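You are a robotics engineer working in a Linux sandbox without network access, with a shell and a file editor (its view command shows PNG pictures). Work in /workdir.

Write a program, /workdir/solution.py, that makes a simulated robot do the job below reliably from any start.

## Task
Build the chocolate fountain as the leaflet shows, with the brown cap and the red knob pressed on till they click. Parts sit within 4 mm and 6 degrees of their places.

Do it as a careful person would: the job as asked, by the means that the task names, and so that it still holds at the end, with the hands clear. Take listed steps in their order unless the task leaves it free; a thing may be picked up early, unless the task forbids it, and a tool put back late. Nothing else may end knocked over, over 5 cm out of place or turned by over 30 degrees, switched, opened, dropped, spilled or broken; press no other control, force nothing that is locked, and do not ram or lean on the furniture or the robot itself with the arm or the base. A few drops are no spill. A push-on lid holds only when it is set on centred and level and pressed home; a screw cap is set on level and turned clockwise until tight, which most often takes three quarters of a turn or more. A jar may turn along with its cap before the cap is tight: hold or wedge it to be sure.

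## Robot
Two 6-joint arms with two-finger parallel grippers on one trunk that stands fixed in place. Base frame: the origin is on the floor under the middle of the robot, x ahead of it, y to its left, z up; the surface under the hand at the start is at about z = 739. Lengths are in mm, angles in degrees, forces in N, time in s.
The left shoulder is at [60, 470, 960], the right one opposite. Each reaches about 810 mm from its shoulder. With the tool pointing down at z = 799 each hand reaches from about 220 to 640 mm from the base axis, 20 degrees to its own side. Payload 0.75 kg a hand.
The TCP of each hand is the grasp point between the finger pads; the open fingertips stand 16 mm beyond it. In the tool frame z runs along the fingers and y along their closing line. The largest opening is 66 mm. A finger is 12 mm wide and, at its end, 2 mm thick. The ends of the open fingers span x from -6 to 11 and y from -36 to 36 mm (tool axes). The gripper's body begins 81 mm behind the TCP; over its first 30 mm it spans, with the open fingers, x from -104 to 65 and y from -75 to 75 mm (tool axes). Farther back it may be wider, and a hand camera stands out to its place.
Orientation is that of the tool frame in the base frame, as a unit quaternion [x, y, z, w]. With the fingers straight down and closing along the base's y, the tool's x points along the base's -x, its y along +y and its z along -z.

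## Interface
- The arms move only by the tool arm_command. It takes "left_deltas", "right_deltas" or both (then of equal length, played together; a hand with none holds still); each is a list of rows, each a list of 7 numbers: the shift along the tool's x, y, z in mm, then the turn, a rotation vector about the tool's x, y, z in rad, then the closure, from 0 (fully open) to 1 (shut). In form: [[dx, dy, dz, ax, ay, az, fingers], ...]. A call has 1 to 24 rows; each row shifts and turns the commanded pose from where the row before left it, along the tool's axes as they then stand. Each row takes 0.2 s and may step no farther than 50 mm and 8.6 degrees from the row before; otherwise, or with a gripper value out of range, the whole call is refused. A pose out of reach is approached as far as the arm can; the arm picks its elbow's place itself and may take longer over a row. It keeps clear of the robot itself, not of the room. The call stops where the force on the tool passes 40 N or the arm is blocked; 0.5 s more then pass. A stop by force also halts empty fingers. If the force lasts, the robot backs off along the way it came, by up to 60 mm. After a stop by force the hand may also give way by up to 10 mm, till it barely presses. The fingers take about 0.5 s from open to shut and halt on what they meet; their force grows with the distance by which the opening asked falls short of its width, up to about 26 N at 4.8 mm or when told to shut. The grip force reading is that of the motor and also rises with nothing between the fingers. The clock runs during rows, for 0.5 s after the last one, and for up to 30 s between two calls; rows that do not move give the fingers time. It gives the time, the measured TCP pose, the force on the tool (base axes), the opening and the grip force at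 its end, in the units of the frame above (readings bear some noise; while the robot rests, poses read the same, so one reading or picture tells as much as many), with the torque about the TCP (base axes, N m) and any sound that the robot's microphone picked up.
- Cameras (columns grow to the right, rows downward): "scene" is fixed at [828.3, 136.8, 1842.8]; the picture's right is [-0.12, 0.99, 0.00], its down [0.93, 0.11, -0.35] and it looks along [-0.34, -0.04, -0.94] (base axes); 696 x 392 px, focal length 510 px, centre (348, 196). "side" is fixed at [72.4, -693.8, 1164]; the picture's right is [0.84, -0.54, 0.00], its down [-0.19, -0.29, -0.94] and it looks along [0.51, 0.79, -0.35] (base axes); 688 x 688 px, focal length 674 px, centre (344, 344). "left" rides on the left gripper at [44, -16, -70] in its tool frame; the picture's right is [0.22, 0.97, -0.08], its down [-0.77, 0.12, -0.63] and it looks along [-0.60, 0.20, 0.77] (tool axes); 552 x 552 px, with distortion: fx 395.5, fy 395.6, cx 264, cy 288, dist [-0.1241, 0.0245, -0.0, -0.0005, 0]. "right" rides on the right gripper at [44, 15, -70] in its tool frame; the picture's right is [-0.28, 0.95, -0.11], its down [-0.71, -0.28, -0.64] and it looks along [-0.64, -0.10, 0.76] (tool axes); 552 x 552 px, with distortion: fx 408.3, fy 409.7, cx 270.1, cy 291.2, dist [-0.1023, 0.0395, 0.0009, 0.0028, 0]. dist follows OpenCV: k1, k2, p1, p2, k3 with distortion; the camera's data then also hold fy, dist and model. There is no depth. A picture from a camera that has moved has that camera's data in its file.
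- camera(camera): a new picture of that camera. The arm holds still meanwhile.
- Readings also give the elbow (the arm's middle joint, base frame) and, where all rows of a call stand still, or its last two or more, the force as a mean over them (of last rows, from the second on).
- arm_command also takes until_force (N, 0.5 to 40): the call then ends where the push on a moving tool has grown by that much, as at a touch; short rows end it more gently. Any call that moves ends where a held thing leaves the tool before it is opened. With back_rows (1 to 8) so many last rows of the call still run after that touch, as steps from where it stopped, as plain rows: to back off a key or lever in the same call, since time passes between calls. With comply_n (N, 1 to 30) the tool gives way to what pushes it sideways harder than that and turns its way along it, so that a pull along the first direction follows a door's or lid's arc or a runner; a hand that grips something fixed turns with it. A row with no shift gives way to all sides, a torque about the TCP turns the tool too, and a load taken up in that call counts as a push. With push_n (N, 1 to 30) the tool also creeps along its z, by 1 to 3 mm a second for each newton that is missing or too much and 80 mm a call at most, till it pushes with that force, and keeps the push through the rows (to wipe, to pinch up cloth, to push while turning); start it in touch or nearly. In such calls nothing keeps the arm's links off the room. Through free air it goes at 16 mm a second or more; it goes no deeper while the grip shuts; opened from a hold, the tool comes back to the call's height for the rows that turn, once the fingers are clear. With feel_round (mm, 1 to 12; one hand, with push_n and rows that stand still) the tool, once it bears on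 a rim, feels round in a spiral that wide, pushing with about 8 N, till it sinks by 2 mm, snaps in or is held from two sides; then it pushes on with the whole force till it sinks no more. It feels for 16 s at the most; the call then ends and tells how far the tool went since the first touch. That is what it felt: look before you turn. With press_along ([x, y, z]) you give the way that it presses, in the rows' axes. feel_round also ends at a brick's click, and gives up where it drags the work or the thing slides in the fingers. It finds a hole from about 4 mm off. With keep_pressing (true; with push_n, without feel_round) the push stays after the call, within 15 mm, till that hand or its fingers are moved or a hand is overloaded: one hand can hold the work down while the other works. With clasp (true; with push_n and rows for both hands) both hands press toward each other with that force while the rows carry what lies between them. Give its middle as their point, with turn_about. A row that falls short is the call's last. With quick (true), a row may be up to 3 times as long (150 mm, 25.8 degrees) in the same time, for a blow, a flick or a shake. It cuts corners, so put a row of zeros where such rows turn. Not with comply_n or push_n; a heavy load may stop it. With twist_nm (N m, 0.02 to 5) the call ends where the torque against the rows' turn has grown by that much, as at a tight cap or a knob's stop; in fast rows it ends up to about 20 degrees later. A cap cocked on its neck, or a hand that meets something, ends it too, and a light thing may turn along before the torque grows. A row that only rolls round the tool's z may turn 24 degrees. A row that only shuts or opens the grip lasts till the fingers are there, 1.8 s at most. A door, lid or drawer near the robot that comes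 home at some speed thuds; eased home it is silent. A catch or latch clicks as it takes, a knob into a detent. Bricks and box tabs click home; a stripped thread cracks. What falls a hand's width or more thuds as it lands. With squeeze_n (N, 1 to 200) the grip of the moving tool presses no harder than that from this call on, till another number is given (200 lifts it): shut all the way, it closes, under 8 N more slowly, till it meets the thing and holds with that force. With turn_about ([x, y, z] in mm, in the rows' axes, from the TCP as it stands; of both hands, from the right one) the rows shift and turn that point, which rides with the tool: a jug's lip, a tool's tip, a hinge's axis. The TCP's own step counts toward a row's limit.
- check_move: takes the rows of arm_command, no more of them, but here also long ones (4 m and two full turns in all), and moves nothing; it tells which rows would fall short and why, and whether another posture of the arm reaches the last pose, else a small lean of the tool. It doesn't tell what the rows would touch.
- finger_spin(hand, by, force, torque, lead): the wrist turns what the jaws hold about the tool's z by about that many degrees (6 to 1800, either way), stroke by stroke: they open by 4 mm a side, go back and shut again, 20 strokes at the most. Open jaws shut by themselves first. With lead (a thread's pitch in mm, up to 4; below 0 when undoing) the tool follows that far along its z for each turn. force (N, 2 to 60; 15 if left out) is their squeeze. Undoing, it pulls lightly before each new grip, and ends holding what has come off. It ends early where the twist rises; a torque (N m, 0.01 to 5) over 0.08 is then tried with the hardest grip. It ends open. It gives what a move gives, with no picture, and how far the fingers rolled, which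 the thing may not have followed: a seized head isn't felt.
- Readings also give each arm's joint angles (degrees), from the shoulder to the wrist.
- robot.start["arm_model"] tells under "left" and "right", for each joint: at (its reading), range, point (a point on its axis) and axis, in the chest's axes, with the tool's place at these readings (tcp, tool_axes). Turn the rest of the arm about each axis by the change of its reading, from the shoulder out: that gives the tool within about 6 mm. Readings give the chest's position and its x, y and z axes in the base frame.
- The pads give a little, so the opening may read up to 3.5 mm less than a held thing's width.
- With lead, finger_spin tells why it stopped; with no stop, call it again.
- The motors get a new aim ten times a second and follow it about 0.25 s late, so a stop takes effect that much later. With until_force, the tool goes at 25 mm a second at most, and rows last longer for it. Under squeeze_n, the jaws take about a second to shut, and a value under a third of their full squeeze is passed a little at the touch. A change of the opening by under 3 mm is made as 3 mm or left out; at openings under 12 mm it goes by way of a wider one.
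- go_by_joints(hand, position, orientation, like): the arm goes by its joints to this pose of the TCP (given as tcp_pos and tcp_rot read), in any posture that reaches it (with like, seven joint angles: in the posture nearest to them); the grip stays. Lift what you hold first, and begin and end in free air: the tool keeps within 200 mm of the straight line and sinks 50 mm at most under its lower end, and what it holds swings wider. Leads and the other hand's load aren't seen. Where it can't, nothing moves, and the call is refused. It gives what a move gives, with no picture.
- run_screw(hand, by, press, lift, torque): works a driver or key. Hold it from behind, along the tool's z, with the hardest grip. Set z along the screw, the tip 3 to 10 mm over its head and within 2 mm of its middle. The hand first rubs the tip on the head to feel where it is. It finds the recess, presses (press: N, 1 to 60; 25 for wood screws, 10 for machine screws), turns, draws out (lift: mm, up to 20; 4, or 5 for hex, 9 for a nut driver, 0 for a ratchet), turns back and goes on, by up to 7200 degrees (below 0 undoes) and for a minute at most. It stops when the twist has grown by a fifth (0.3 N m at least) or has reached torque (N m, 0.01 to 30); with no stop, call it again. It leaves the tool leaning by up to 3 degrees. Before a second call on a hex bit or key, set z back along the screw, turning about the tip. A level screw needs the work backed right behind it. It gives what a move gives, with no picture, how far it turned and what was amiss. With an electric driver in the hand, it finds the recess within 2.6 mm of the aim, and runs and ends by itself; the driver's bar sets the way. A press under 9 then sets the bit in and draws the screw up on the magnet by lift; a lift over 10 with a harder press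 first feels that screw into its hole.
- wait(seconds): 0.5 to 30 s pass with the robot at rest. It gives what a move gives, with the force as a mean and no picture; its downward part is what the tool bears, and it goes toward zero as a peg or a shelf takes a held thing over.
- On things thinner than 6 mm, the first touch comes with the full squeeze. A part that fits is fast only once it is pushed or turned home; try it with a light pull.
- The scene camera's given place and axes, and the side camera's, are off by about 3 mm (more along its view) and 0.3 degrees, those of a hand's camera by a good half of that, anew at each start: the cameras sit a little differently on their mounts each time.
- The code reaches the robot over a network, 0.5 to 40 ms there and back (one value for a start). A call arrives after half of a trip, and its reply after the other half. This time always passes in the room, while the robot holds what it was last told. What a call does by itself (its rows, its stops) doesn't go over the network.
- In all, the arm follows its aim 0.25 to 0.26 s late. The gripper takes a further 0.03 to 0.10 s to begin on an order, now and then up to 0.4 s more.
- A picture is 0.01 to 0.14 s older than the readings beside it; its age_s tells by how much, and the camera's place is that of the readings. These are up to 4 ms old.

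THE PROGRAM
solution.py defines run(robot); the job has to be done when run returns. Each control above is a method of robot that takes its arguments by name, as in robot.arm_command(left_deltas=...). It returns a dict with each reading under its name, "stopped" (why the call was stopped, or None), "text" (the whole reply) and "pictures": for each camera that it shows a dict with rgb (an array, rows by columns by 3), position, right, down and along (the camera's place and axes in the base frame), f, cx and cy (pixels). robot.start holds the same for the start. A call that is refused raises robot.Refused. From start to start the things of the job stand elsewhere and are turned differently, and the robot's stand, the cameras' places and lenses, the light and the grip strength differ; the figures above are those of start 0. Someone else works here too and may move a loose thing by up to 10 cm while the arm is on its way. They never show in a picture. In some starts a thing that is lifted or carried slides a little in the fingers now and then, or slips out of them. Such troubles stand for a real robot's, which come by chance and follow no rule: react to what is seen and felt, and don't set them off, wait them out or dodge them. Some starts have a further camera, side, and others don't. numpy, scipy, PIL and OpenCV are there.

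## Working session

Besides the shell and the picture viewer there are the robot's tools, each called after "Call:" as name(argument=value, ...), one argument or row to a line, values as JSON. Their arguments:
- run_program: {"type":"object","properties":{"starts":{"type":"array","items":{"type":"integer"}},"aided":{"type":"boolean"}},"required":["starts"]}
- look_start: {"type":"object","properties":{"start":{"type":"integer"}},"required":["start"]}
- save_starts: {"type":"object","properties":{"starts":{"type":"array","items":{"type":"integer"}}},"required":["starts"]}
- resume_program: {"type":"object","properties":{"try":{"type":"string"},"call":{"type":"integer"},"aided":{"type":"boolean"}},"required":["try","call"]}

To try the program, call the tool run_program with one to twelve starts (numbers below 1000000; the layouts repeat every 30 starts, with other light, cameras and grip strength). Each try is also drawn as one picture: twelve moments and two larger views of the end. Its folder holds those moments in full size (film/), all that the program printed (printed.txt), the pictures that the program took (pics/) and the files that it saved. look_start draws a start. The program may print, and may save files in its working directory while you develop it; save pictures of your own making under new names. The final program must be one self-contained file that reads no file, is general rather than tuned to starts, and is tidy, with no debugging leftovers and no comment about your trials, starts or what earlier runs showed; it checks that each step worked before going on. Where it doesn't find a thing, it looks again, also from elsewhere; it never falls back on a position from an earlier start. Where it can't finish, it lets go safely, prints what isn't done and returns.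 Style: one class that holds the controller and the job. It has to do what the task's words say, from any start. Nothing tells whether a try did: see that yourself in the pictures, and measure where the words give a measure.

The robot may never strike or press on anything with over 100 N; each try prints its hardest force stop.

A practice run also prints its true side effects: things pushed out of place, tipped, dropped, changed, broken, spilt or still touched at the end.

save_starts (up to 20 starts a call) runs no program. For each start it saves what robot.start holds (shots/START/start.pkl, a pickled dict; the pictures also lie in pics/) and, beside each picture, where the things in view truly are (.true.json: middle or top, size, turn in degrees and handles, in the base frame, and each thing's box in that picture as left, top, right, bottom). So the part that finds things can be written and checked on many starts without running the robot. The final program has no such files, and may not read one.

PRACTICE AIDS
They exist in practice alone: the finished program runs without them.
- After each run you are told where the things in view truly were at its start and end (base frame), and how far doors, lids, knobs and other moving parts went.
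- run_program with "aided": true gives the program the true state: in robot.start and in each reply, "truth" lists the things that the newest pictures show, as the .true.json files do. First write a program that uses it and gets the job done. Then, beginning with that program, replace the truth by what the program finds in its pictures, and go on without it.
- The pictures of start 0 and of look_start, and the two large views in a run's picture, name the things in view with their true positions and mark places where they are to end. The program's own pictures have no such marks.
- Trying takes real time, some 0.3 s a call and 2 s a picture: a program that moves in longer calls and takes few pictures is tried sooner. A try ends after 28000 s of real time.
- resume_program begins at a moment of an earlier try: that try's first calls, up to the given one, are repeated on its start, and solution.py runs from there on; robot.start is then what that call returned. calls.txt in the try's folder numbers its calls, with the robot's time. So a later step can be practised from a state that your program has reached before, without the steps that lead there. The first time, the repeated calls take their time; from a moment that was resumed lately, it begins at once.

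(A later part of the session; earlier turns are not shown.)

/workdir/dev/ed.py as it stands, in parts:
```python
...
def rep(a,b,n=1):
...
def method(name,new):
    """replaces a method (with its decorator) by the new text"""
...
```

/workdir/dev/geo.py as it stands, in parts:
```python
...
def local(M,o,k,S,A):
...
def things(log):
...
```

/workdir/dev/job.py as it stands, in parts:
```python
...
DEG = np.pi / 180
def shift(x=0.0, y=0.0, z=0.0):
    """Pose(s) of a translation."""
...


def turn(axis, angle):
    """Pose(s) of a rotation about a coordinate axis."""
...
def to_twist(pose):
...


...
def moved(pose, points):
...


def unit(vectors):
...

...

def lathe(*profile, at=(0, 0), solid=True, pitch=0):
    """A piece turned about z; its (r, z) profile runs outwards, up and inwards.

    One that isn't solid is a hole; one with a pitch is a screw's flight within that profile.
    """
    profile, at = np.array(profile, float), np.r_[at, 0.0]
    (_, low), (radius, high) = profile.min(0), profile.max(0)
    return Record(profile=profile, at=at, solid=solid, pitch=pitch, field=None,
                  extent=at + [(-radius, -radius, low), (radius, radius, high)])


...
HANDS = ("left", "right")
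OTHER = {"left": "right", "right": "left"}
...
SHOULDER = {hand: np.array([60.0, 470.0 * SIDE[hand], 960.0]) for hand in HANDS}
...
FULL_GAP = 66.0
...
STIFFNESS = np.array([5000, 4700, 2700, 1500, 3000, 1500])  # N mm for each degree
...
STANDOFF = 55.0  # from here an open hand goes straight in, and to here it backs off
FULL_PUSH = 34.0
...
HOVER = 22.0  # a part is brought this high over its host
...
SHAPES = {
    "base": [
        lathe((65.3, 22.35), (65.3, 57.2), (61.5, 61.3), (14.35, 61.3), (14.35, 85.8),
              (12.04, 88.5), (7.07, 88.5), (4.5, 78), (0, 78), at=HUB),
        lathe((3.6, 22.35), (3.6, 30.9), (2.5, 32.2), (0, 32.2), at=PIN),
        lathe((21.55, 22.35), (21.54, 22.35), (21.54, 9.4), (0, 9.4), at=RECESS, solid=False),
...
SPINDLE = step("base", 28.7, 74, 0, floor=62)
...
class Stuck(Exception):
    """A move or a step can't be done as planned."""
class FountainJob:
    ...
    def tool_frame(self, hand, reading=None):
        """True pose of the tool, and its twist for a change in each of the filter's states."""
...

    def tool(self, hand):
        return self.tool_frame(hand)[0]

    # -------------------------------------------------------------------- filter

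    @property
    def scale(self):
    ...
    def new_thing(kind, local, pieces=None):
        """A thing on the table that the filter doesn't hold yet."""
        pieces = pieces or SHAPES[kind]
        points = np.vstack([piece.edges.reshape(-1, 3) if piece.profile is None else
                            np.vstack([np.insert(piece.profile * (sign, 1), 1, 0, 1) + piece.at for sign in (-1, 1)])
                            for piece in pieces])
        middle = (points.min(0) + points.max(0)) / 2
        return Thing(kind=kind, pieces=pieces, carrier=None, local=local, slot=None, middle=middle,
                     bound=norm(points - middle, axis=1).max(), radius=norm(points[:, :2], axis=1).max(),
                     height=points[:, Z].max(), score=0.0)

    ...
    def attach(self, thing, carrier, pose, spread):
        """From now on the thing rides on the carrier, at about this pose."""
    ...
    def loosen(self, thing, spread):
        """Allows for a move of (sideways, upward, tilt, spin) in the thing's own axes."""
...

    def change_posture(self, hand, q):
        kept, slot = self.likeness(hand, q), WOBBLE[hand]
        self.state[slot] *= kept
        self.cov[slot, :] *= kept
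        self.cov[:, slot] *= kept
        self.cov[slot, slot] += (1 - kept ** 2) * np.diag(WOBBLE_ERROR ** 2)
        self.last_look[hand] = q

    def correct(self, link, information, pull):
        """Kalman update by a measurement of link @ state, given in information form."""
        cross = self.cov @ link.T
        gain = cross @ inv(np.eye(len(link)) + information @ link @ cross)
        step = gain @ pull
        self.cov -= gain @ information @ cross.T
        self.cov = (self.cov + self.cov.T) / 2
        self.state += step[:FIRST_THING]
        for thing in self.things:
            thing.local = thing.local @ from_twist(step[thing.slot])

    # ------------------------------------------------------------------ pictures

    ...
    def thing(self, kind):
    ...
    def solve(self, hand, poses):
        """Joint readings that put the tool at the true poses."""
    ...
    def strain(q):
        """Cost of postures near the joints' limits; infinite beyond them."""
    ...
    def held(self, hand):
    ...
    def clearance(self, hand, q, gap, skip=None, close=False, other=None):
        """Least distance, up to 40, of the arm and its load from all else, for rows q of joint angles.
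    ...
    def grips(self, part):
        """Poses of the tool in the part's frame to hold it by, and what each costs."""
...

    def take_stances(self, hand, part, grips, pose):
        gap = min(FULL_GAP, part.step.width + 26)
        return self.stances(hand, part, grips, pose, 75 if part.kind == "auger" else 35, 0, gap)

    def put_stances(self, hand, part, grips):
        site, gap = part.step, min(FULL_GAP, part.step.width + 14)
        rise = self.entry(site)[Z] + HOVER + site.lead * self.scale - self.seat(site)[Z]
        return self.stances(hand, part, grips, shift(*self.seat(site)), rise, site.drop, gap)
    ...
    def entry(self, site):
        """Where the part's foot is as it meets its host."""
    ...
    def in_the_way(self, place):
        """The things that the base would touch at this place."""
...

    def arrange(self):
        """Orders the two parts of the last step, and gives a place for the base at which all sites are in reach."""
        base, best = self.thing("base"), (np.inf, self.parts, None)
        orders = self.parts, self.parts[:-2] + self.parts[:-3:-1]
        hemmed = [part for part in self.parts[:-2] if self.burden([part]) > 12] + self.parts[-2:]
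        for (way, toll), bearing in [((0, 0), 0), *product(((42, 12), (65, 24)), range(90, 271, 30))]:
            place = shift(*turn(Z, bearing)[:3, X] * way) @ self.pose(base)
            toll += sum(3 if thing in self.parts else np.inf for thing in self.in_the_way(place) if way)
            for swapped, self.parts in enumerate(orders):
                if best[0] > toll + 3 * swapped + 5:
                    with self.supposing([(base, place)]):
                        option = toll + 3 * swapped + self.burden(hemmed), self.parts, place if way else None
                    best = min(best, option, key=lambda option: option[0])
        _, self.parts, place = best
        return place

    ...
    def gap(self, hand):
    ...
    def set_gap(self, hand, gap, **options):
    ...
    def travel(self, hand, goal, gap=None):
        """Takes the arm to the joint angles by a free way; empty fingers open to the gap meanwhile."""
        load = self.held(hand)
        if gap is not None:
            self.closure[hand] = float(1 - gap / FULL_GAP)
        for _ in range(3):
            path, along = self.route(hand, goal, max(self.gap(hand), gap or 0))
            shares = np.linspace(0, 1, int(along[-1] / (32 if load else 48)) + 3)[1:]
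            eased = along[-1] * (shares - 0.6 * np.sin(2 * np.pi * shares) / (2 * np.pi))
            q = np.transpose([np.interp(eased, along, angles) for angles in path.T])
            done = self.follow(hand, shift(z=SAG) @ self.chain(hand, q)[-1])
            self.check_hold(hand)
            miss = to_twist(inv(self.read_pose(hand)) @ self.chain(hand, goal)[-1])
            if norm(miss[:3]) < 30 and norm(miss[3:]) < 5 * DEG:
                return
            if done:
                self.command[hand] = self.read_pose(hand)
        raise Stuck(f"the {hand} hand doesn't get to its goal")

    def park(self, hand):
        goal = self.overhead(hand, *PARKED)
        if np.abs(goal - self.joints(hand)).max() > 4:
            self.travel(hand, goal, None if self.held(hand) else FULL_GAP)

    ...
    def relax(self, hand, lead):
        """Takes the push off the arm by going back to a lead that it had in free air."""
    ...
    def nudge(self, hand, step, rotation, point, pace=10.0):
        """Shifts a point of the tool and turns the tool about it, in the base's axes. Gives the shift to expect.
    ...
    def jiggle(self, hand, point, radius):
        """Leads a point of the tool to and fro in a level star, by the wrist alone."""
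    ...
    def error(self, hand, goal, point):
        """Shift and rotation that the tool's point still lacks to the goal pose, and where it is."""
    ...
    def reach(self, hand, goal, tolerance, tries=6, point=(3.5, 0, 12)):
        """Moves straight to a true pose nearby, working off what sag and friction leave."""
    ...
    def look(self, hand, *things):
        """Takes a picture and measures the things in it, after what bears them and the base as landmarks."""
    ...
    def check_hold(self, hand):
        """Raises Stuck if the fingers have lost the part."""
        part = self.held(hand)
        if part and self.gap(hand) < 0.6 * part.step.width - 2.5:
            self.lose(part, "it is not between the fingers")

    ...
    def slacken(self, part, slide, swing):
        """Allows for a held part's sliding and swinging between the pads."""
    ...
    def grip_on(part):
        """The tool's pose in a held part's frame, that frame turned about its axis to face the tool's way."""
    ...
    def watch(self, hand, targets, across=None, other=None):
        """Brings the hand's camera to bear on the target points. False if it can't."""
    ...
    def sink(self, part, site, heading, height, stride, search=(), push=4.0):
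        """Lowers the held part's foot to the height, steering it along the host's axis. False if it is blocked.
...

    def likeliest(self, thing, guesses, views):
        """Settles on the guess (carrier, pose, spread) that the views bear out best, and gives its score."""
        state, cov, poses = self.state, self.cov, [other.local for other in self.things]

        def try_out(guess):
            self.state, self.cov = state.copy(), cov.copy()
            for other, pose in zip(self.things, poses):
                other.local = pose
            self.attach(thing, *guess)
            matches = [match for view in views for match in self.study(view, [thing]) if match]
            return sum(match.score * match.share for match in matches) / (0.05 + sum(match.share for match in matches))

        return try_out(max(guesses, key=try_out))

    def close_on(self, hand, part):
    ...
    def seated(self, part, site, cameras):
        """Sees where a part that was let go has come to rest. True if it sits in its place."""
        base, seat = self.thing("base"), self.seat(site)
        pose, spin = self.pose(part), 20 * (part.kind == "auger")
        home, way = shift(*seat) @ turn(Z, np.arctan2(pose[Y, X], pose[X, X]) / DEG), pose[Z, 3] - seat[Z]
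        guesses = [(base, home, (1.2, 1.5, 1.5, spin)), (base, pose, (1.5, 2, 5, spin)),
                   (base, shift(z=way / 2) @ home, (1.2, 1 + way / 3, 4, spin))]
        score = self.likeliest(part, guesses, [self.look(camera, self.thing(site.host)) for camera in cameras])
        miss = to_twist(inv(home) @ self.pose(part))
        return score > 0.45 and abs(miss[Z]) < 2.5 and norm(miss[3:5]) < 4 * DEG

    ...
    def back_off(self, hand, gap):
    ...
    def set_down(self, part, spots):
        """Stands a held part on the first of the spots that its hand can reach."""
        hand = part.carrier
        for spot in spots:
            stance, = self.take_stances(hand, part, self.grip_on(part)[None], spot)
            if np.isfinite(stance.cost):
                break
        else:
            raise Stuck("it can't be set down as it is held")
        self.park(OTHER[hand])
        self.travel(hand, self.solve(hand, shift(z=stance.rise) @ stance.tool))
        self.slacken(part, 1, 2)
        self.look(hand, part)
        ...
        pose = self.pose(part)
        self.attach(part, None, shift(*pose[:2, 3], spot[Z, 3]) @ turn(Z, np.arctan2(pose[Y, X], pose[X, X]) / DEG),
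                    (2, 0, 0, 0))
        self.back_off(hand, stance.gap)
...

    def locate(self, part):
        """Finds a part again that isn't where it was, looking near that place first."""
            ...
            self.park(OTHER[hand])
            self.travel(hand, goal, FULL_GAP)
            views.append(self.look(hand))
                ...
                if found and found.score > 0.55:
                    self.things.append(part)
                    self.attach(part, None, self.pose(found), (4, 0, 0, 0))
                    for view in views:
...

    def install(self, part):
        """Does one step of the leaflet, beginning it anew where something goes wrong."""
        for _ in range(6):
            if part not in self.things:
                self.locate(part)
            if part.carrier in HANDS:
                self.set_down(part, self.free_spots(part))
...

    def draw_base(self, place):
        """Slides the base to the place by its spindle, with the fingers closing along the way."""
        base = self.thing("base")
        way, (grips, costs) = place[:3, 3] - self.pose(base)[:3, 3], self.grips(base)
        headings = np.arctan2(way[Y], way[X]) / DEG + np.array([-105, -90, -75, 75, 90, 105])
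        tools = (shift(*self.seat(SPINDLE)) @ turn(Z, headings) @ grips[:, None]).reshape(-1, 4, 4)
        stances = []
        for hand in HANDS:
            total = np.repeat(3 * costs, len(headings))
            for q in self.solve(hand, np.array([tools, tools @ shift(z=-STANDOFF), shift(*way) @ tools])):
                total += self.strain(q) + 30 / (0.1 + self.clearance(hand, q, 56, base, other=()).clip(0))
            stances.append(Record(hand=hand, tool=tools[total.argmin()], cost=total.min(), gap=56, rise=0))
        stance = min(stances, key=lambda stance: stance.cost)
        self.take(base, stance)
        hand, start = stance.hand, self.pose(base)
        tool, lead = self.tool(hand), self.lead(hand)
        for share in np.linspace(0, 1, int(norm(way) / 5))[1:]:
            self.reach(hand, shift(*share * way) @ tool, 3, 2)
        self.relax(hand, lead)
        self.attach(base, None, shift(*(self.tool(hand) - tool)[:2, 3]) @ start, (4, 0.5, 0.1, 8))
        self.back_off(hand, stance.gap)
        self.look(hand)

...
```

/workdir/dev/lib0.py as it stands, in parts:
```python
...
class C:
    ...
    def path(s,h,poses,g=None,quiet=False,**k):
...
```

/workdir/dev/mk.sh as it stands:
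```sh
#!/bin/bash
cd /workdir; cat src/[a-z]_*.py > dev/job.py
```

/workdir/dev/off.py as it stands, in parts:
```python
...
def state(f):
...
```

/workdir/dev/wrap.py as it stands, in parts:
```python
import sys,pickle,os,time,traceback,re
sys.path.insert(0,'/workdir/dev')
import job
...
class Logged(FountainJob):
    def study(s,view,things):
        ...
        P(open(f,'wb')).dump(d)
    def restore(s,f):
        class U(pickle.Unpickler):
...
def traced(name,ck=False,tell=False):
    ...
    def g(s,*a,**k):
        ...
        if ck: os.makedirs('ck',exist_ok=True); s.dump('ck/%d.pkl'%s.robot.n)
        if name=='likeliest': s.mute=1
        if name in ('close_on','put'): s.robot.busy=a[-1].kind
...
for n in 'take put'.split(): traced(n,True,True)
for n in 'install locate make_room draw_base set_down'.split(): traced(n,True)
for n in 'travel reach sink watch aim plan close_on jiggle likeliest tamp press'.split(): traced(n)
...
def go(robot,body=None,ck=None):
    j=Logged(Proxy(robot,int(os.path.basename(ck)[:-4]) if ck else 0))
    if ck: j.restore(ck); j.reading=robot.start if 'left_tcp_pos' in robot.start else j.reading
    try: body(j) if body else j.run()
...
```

```bash
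cd /workdir; cat > tmp/e3.py <<'E'
import sys; sys.path.insert(0,'/workdir/dev')
from ed import *
rep("height=points[:, Z].max(), score=0.0)","height=points[:, Z].max(), score=0.0, lost=False)")
rep("        if gap is not None:\n            self.closure","        gap = None if load else gap\n        if gap is not None:\n            self.closure")
rep("self.travel(hand, goal, None if self.held(hand) else FULL_GAP)","self.travel(hand, goal, FULL_GAP)")
rep("self.gap(hand) < 0.6 * part.step.width - 2.5","self.gap(hand) < 0.25 * part.step.width")
method("lose",'''
    def lose(self, thing, why):
        """Takes a thing off the map till it is found again."""
        self.attach(thing, None, shift(z=-2000) @ self.pose(thing), (0, 0, 0, 0))
        thing.lost = True
        raise Stuck(why)
''')
method("take",'''
    def confirm(self, hand, part):
        """Measures the part in a new picture, and raises Stuck if it isn't there."""
        match = self.look(hand, part).matches[part]
        if match and not match.good:
            self.lose(part, "it is not where it was")
        part.score = match.score if match else 0.0

    def track(self, part, *others, left_at=()):
        """Looks at a held part. If it fits less well than before, finds out how it has slid in the fingers."""
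        hand, pose = part.carrier, self.pose(part)
        view = self.look(hand, part, *others)
        match = view.matches[part]
        if match is None or match.score > max(0.5, part.score - 0.12):
            return
        spread, before = (2, 4, 6, 10 * (part.kind == "auger")), self.snapshot()
        slides = np.arange(-8, part.height - part.step.grip + 14, 8)
        guesses = [(hand, shift(z=-slide) @ pose, spread) for slide in slides]
        part.score = self.likeliest(part, guesses + [(*place, (2, 0.5, 0.5, 0)) for place in left_at], [view])
        if part.score < max(0.5, match.score + 0.1):
            self.restore(before)
            part.score = match.score
        if part.carrier != hand:
            raise Stuck("it has stayed behind")

    def take(self, part, stance):
        """Grips the part in the stance, and lifts it."""
        hand = stance.hand
        self.park(OTHER[hand])
        grip = inv(self.pose(part)) @ stance.tool
        self.travel(hand, self.solve(hand, stance.tool @ shift(z=-STANDOFF)), stance.gap)
        for back, tolerance in ((22, 3.0), (6, 2.0)):
            self.loosen(part, (1, 0, 0, 0))
            self.confirm(hand, part)
            self.reach(hand, self.pose(part) @ grip @ shift(z=-back), tolerance, 2)
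        self.reach(hand, self.pose(part) @ grip, 1.0)
        place = part.carrier, self.pose(part)
        self.close_on(hand, part)
        self.confirm(hand, part)
        if stance.rise:
            self.reach(hand, shift(z=stance.rise) @ self.tool(hand), 8, 2)
            self.check_hold(hand)
            self.slacken(part, 1, 3)
            self.track(part, left_at=[place])
''')
method("likeliest",'''
    def likeliest(self, thing, guesses, views):
        """Settles on the guess (carrier, pose, spread) that the views bear out best, and gives its score."""
        before = self.snapshot()

        def try_out(guess):
            self.restore(before)
            self.attach(thing, *guess)
            matches = [match for view in views for match in self.study(view, [thing]) if match]
            return sum(match.score * match.share for match in matches) / (0.05 + sum(match.share for match in matches))

        return try_out(max(guesses, key=try_out))
''')
rep('''    def change_posture(self''','''    def snapshot(self):
        return self.state.copy(), self.cov.copy(), [(thing, thing.carrier, thing.local) for thing in self.things]

    def restore(self, snapshot):
        self.state, self.cov, self.things = snapshot[0].copy(), snapshot[1].copy(), []
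        for thing, thing.carrier, thing.local in snapshot[2]:
            self.things.append(thing)

    def change_posture(self''')
method("seated",'''
    def seated(self, part, cameras):
        """Sees where a part that was let go has come to rest. True if it sits in its place."""
        base, seat = self.thing("base"), self.seat(part.step)
        pose, spin = self.pose(part), 20 * (part.kind == "auger")
        home, way = shift(*seat) @ turn(Z, np.arctan2(pose[Y, X], pose[X, X]) / DEG), pose[Z, 3] - seat[Z]
        guesses = [(base, home, (1.2, 1.5, 1.5, spin)), (base, pose, (1.5, 2, 5, spin)),
                   (base, shift(z=way / 2) @ home, (1.2, 1 + way / 3, 4, spin)),
                   (base, shift(*self.entry(part.step) - seat) @ home, (2, 3, 5, spin))]
        if self.likeliest(part, guesses, [self.look(camera, self.thing(part.step.host)) for camera in cameras]) < 0.42:
            self.lose(part, "it hasn't stayed on")
        miss = to_twist(inv(home) @ self.pose(part))
        return abs(miss[Z]) < 2.7 and norm(miss[3:5]) < 4.5 * DEG
''')
method("press",'''
    def press(self, hand, goal, point, force, limit=FULL_PUSH):
        """Pushes the tool's point straight down till it bears with that force at the goal, or something clicks.

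        On the way there it pushes no harder than the limit; under a limit that isn't the full push, it also jiggles.
        """
        lead, clicks, height = self.lead(hand), self.clicks, np.inf
        for _ in range(30):
            step, rotation, here = self.error(hand, goal, point)
            load = np.array(self.reading[hand + "_force"])
            if self.clicks > clicks or self.reading["stopped"] or norm(load) > FULL_PUSH + 1:
                break
            if load[Z] > (force if step[Z] > -1.5 else limit):
                break
            jacobian = self.jacobian(hand, here)
            give = jacobian @ (jacobian[Z] / DEG / STIFFNESS) if load[Z] > 7 else np.eye(6)[Z]
            self.nudge(hand, step * (0.7, 0.7, 0) - 3 * give[:3], 0.5 * rotation - 3 * give[3:], here, 2)
            if limit < FULL_PUSH and load[Z] > 10 and here[Z] > height - 0.7:
                self.jiggle(hand, here, 1.2)
            height = here[Z]
        self.relax(hand, lead)
''')
method("tamp",'''
    def tamp(self, hand, part, limit):
        """Presses a part that has stuck on its way home with the fingertips on its top, nearer to its high side."""
        tool, pose, seat = self.tool(hand), self.pose(part), self.seat(part.step)
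        profile = part.pieces[0].profile * self.scale
        radii, heights = profile[profile[:, 1] == profile[:, 1].max()].T
        level = turn(Z, np.arctan2(-tool[X, Y], tool[Y, Y]) / DEG)
        tilt = np.arctan2(-tool[Z, X], -tool[Z, Z]) / DEG
        tip = np.array([np.interp(tilt, (-4, 4), (-4.5, 10)), 0, 16])
        top = moved(pose, np.array([[0, 0, heights[0]]]))[0]
        aside = -np.clip(0.6 * pose[:3, Z] @ level[:3, X] / DEG, -0.35 * radii.mean(), 0.35 * radii.mean())
        start, goal = (shift(*np.transpose([top, seat + (0, 0, heights[0])])) @ level @ shift(aside)
                       @ turn(Y, 180 - tilt) @ shift(*-tip))
        self.reach(hand, shift(z=12) @ start, 2, point=tip)
        self.set_gap(hand, 0 if radii.min() == 0 else 2 * min(radii.mean() - 1.25, radii.min() + 1.2))
        self.reach(hand, shift(z=5 + radii.mean() * norm(pose[:2, Z])) @ start, 1, point=tip)
        self.press(hand, goal, tip, *(FULL_PUSH, FULL_PUSH) if part.step.click else (10, limit))
''')
method("put",'''
    def observe(self, part, cameras):
        """Measures a held part against its host."""
        base, host = self.thing("base"), self.thing(part.step.host)
        for camera in cameras[:-1]:
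            match = self.look(camera, part, host).matches[base]
            if match and match.share > 0.25 and match.score < 0.3:
                self.lose(base, "the base is not where it was")
        self.track(part, host)

    def insert(self, part, stance, cameras, targets, postures):
        """Brings a part that hovers over its host down onto it, lifting it again if it is blocked."""
        hand, site, observer = part.carrier, part.step, cameras[0]
        for _ in range(4):
            self.observe(part, cameras)
            if self.pose(part)[Z, 3] < self.entry(site)[Z] + 12:
                self.reach(hand, shift(z=self.entry(site)[Z] + HOVER - self.pose(part)[Z, 3]) @ self.tool(hand), 4)
                self.observe(part, cameras)
            for above in (13, 6):
                self.sink(part, site, stance.heading, self.entry(site)[Z] + above, above / 2.5, push=8)
                self.observe(part, cameras)
                if above > 6 and part.height > 100 and observer != hand:
                    self.watch(observer, targets, self.entry(site) - self.eye(observer), postures)
                    self.observe(part, cameras)
            lead = self.lead(hand)
            done = self.sink(part, site, stance.heading, self.entry(site)[Z] - site.depth, 2.5, (1.5, 2.5, 3.5))
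            self.slacken(part, 0.5, 2)
            if site.host != "base":
                self.loosen(self.thing(site.host), (0.2, 0, 0.5, 0))
            self.observe(part, cameras)
            if done:
                self.sink(part, site, stance.heading, self.seat(site)[Z] + stance.drop, 6, (1.5, 2.0))
            if done and site.click:
                goal = shift(z=self.seat(site)[Z] - self.pose(part)[Z, 3] - 4) @ self.tool(hand)
                self.press(hand, goal, part.local[:3, 3], 0)
            self.relax(hand, lead)
            if done:
                return
            self.reach(hand, shift(z=HOVER) @ self.tool(hand), 4)
        raise Stuck("it is blocked")

    def put(self, part):
        """Sets a held part in its place, while the other hand's camera looks on."""
        hand, site, clicks = part.carrier, part.step, self.clicks
        host = self.thing(site.host)
        if part.kind == "cap":
            guide = self.thing("guide")
            self.attach(host, guide, shift(*self.pose(guide)[:2, 3], self.seat(host.step)[Z]), (0.5, 1, 0, 0))
        stance, = self.put_stances(hand, part, self.grip_on(part)[None])
        if np.isinf(stance.cost):
            raise Stuck("it can't be set in as it is held")
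        postures = self.solve(hand, np.array([shift(z=stance.rise - stance.drop) @ stance.tool, stance.tool,
                                              stance.tool @ shift(z=-STANDOFF)]))
        self.travel(hand, postures[0])
        self.slacken(part, 1, 2)
        self.track(part, host)
        rim = turn(Z, np.arange(0, 360, 30))[:, :3, X] * min(part.radius + 2, 26)
        targets = np.vstack([rim + self.entry(site) + (0, 0, z) for z in (-8, 0, 8)])
        cameras = [OTHER[hand]] * self.watch(OTHER[hand], targets, self.entry(site) - self.eye(hand), postures) + [hand]
        self.insert(part, stance, cameras, targets, postures)
        if part.kind == "auger":
            part.pieces = SHAPES["auger tip"]
        for limit in (18, 22, 26, 30, 30, 30)[:6 if part.kind == "seal" else 2 * (part.kind != "basin")] + (0,):
            self.attach(part, self.thing("base"), self.pose(part), (0, 0, 0, 0))
            self.back_off(hand, stance.gap)
            if site.host != "base":
                self.loosen(host, (0.3, 0, 0.3, 0))
            if self.seated(part, cameras) and (self.clicks > clicks or not site.click):
                return
            if limit:
                self.tamp(hand, part, limit)
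        raise Stuck("it doesn't go home")
''')
rep('''    def tool(self, hand):
        return self.tool_frame(hand)[0]
''','''    def tool(self, hand):
        return self.tool_frame(hand)[0]

    def eye(self, hand):
        return (self.tool(hand) @ self.mounts[hand])[:3, 3]
''')
method("take_stances",'''
    def take_stances(self, hand, part, grips, pose):
        site, rise = part.step, 75 if part.kind == "auger" else 35
        if norm(pose[:2, 3] - self.seat(site)[:2]) < 10:
            rise = self.entry(site)[Z] + HOVER + site.lead * self.scale - pose[Z, 3]
        return self.stances(hand, part, grips, pose, rise, 0, min(FULL_GAP, site.width + 26))
''')
rep("                    self.things.append(part)\n","                    part.lost = False\n")
rep("""            if part not in self.things:
                self.locate(part)
""","""            for thing in self.things:
                if thing.lost:
                    self.locate(thing)
""")
rep("for _ in range(6):\n            for thing","for _ in range(8):\n            for thing")
rep('''    def arrange(self):''','''    def drag_stance(self, way):
        """How to hold the base by its spindle to slide it that way. An arm is strong enough only along its length."""
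        base, stances = self.thing("base"), []
        (grips, costs), skews = self.grips(base), np.add.outer((-90, 90), range(-45, 46, 15)).ravel()
        tools = shift(*self.seat(SPINDLE)) @ turn(Z, np.arctan2(way[Y], way[X]) / DEG + skews) @ grips[:, None]
        tools = tools.reshape(-1, 4, 4)
        for hand in HANDS:
            along = unit(self.seat(SPINDLE)[:2] - SHOULDER[hand][:2]) @ unit(way[:2])
            total = np.add.outer(2 * costs, 3 * np.cos(skews * DEG) ** 2).ravel()
            total += 20 * (1 - along ** 2) if abs(along) > 0.87 else np.inf
            for q in self.solve(hand, np.array([tools, tools @ shift(z=-STANDOFF), shift(*way) @ tools])):
                total += self.strain(q) / 2 + np.where(self.clearance(hand, q, 56, base, other=()) > 8, 0, np.inf)
            stances.append(Record(hand=hand, tool=tools[total.argmin()], cost=total.min(), gap=56, rise=0))
        return min(stances, key=lambda stance: stance.cost)

    def arrange(self):''')
rep("""            place = shift(*turn(Z, bearing)[:3, X] * way) @ self.pose(base)
            toll += sum(3 if thing in self.parts else np.inf for thing in self.in_the_way(place) if way)
""","""            place = shift(*turn(Z, bearing)[:3, X] * way) @ self.pose(base)
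            if way and best[0] > toll + 5:
                toll += self.drag_stance(turn(Z, bearing)[:3, X] * way).cost
                toll += sum(3 if thing in self.parts else np.inf for thing in self.in_the_way(place))
""")
rep("range(90, 271, 30))]","range(0, 360, 20))]")
method("draw_base",'''
    def draw_base(self, place):
        """Slides the base to the place by its spindle."""
        base = self.thing("base")
        way = place[:3, 3] - self.pose(base)[:3, 3]
        stance = self.drag_stance(way)
        self.take(base, stance)
        hand, start = stance.hand, self.pose(base)
        tool, lead = self.tool(hand), self.lead(hand)
        for _ in range(30):
            step, rotation, here = self.error(hand, shift(*way) @ tool, (3.5, 0, 8))
            ahead = step @ unit(way)
            if ahead < 2 or self.reading["stopped"]:
                break
            self.nudge(hand, 0.6 * (step - unit(way) * ahead) + unit(way) * min(ahead, 5), rotation / 2, here, 2.5)
        self.relax(hand, lead)
        x, y = start[:2, 3] + (self.tool(hand) - tool)[:2, 3]
        self.attach(base, None, upright(start, x, y, self.table), (5, 0, 0, 8))
        self.back_off(hand, stance.gap)
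        self.confirm(hand, base)
''')
rep('''def lathe(''','''def upright(pose, x, y, z):
    """The pose set level at a place, with its turn about the vertical kept."""
    return shift(x, y, z) @ turn(Z, np.arctan2(pose[Y, X], pose[X, X]) / DEG)


def lathe(''')
rep("shift(*seat) @ turn(Z, np.arctan2(pose[Y, X], pose[X, X]) / DEG)","upright(pose, *seat)")
rep("""shift(*pose[:2, 3], spot[Z, 3]) @ turn(Z, np.arctan2(pose[Y, X], pose[X, X]) / DEG),
                    (2, 0, 0, 0))""","upright(pose, *pose[:2, 3], spot[Z, 3]), (2, 0, 0, 0))")
E
python tmp/e3.py; dev/mk.sh; sed -i 's/def restore(s,f)/def load(s,f)/; s/j.restore(ck);/j.load(ck); [t.__dict__.setdefault("lost",False) for t in j.things];/' dev/wrap.py; cd dev; export OMP_NUM_THREADS=1;  (timeout 560 python t8c.py 24 26 7 17 > ../tmp/o1 & timeout 560 python t8c.py 29 4 21 27 > ../tmp/o2; wait); sort -n ../tmp/o1 ../tmp/o2
```

```text
 4 BASE[-32.  27.] {cap inf>10 r 310,-60} 40s l0 l9 l22 l45 r45 l29 r37 l22 r37 r37 l37 r37 l22 r22 r29
 7 {guide inf>6 l 310,0} BASE[-32.  27.] {cap inf>8 l 340,60} 33s l0 l9 l29 r45 r45 r37 r37 l22 r37 l22 l37 l22 l22 r29 r22
17 {basin inf>5 l 250,120} {cap inf>5 l 340,0} BASE[-32.  27.] {crown inf>7 l 310,240} 31s l0 l0 l15 l45 l45 r52 r52 l7 r52 l7 l29 l15 l15 r22 l7
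21 {basin inf>5 l 280,0} {short spacer inf>5 l 430,0} BASE[-32.  27.] 24s l0 l0 l15 l45 l45 [short spacer r>340,0] l15 r60 l15 r60 l15 l29 l22 l37 [cup r>340,0] l22 r52
24 {basin inf>5 l 250,330} {guide inf>6 l 370,0} BASE[-32.  27.] {knob inf>9 r 280,-60} 102s l0 l-10 l29 l45 r52 l29 r52 l15 r52 l29 l15 l7 l15 l52 l0
26 BASE[-39. -14.] 30s r21 [seal l>310,0] r0 l67 [long spacer l>310,30] r45 r15 r15 r15 [short spacer l>310,0] r15 r15 r15 l82!7 [guide l>340,0] r22 r29 r29 l45
27 BASE[-32. -27.] 33s l0 l29 l37 r45 r7 r52 r15 l37 r15 l45 l52 l45 l52 r15 r-7
29 {crown inf>6 l 250,0} BASE[ 7. 41.] 100s l0 l-19 l15 l45 l22 r52 r52 l-7 r52 l0 l15 l22 l7 [cup r>340,0] l7 l0!6
```

```bash
cd /workdir; wc -l src/*.py; cat dev/mk.sh; cat solution.py; cat src/e_move.py
```

```text
  262 src/a_head.py
  477 src/b_see.py
  251 src/c_find.py
  328 src/d_plan.py
  111 src/e_move.py
  396 src/f_job.py
 1825 total
#!/bin/bash
cd /workdir; cat src/[a-z]_*.py > dev/job.py
import sys; sys.path.insert(0,'/workdir/dev')
from wrap import *
def run(robot): go(robot)

    # -------------------------------------------------------------------- moving

    def follow(self, hand, poses, **options):
        """Commands the poses, as the arm reads them, one a row. False if the arm was stopped."""
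        rows, reached, last = [], [], self.command[hand]
        for pose in poses:
            twist = to_twist(inv(last) @ pose)
            count = int(max(norm(twist[:3]) / 49, norm(twist[3:]) / (8.4 * DEG))) + 1
            for target in [last @ from_twist(twist * (i + 1) / count) for i in range(count)]:
                rows.append([*to_twist(inv(last) @ target).tolist(), self.closure[hand]])
                reached.append(last := target)
        for change in np.diff(self.invert(hand, np.array([self.command[hand], *reached])), axis=0):
            self.play[hand] = np.clip(self.play[hand] + change, -PLAY, PLAY)
        for first in range(0, len(rows), 24):
            self.reading = self.robot.arm_command(**{hand + "_deltas": rows[first:first + 24]}, **options)
            self.clicks += any(sound in str(self.reading.get("heard")) for sound in ("snap", "click"))
            if self.reading["stopped"] or "out of reach" in self.reading["text"]:
                self.command[hand] = self.read_pose(hand)
                return False
            self.command[hand] = reached[first:first + 24][-1]
        return True

    def gap(self, hand):
        return self.reading[hand + "_finger_gap"]

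    def set_gap(self, hand, gap, **options):
        self.closure[hand] = float(1 - gap / FULL_GAP)
        self.follow(hand, [self.command[hand]] * 2, **options)

    def travel(self, hand, goal, gap=None):
        """Takes the arm to the joint angles by a free way; empty fingers open to the gap meanwhile."""
        load = self.held(hand)
        gap = None if load else gap
        if gap is not None:
            self.closure[hand] = float(1 - gap / FULL_GAP)
        for _ in range(3):
            path, along = self.route(hand, goal, max(self.gap(hand), gap or 0))
            shares = np.linspace(0, 1, int(along[-1] / (32 if load else 48)) + 3)[1:]
            eased = along[-1] * (shares - 0.6 * np.sin(2 * np.pi * shares) / (2 * np.pi))
            q = np.transpose([np.interp(eased, along, angles) for angles in path.T])
            done = self.follow(hand, shift(z=SAG) @ self.chain(hand, q)[-1])
            self.check_hold(hand)
            miss = to_twist(inv(self.read_pose(hand)) @ self.chain(hand, goal)[-1])
            if norm(miss[:3]) < 30 and norm(miss[3:]) < 5 * DEG:
                return
            if done:
                self.command[hand] = self.read_pose(hand)
        raise Stuck(f"the {hand} hand doesn't get to its goal")

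    def park(self, hand):
        goal = self.overhead(hand, *PARKED)
        if np.abs(goal - self.joints(hand)).max() > 4:
            self.travel(hand, goal, FULL_GAP)

    def jacobian(self, hand, point):
        """Shift of a point that rides with the tool, and the tool's rotation, for a degree of each joint."""
        return adjoint(shift(*-point)) @ self.tool_frame(hand)[1][:, JOINTS[hand]] * DEG

    def turn_joints(self, hand, changes):
        """Commands rows of changes of the joint angles, each counted from the present command."""
        return self.follow(hand, self.chain(hand, self.invert(hand, self.command[hand]) + changes)[-1])

    def lead(self, hand):
        """How far the joints' command is ahead of them."""
        return self.invert(hand, self.command[hand]) - self.joints(hand)

    def relax(self, hand, lead):
        """Takes the push off the arm by going back to a lead that it had in free air."""
        play = self.play[hand]
        self.turn_joints(hand, np.linspace(0, lead - play - self.lead(hand), 4)[1:])
        self.play[hand] = 0 * play

    def nudge(self, hand, step, rotation, point, pace=10.0):
        """Shifts a point of the tool and turns the tool about it, in the base's axes. Gives the shift to expect.

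        A big joint that turns round must first cross its play, so small amends are left to the wrist.
        """
        jacobian, wanted, options = self.jacobian(hand, point), np.r_[step, rotation] / LEEWAY, []
        for moving in product((0, 1), (0, 1), (0, 1), (1,), (1,), (1,)):
            free = jacobian * moving / LEEWAY[:, None]
            change = np.linalg.solve(free.T @ free + 0.005 * np.eye(6), free.T @ wanted)
            crossing = moving * (np.sign(change) * PLAY - self.play[hand])
            options.append((norm(free @ change - wanted) ** 2 + 6 * np.abs(crossing).sum(), change, crossing))
        _, change, crossing = min(options, key=lambda option: option[0])
        count = int(max(norm(step) / pace, np.abs(change).max() / 3) + np.abs(crossing).max()) + 1
        self.turn_joints(hand, np.linspace(crossing, crossing + change, count + 1)[1:])
        return jacobian[:3] @ change

    def jiggle(self, hand, point, radius):
        """Leads a point of the tool to and fro in a level star, by the wrist alone."""
        sideways = self.jacobian(hand, point)[:2] * (0, 0, 0, 1, 1, 0)
        by_wrist = np.linalg.solve(sideways.T @ sideways + 0.3 * np.eye(6), sideways.T)
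        star = np.pad(radius * turn(Z, 100 * radius + np.arange(7) * 154)[:, :2, X], ((1, 1), (0, 0)))
        legs = np.linspace(star[:-1], star[1:], int(radius) + 2, axis=1)[:, 1:]
        self.turn_joints(hand, legs.reshape(-1, 2) @ by_wrist.T)

    def error(self, hand, goal, point):
        """Shift and rotation that the tool's point still lacks to the goal pose, and where it is."""
        tool = self.tool(hand)
        here, there = moved(np.array([tool, goal]), np.array([point], float))[:, 0]
        return there - here, to_twist(goal @ inv(tool))[3:], here

    def reach(self, hand, goal, tolerance, tries=6, point=(3.5, 0, 12)):
        """Moves straight to a true pose nearby, working off what sag and friction leave."""
        for _ in range(tries):
            step, rotation, here = self.error(hand, goal, point)
            if norm(step) < tolerance and norm(rotation) < max(1.0, tolerance / 2) * DEG:
                return True
            self.nudge(hand, step, rotation, here)
        return norm(self.error(hand, goal, point)[0]) < 2 * tolerance
```

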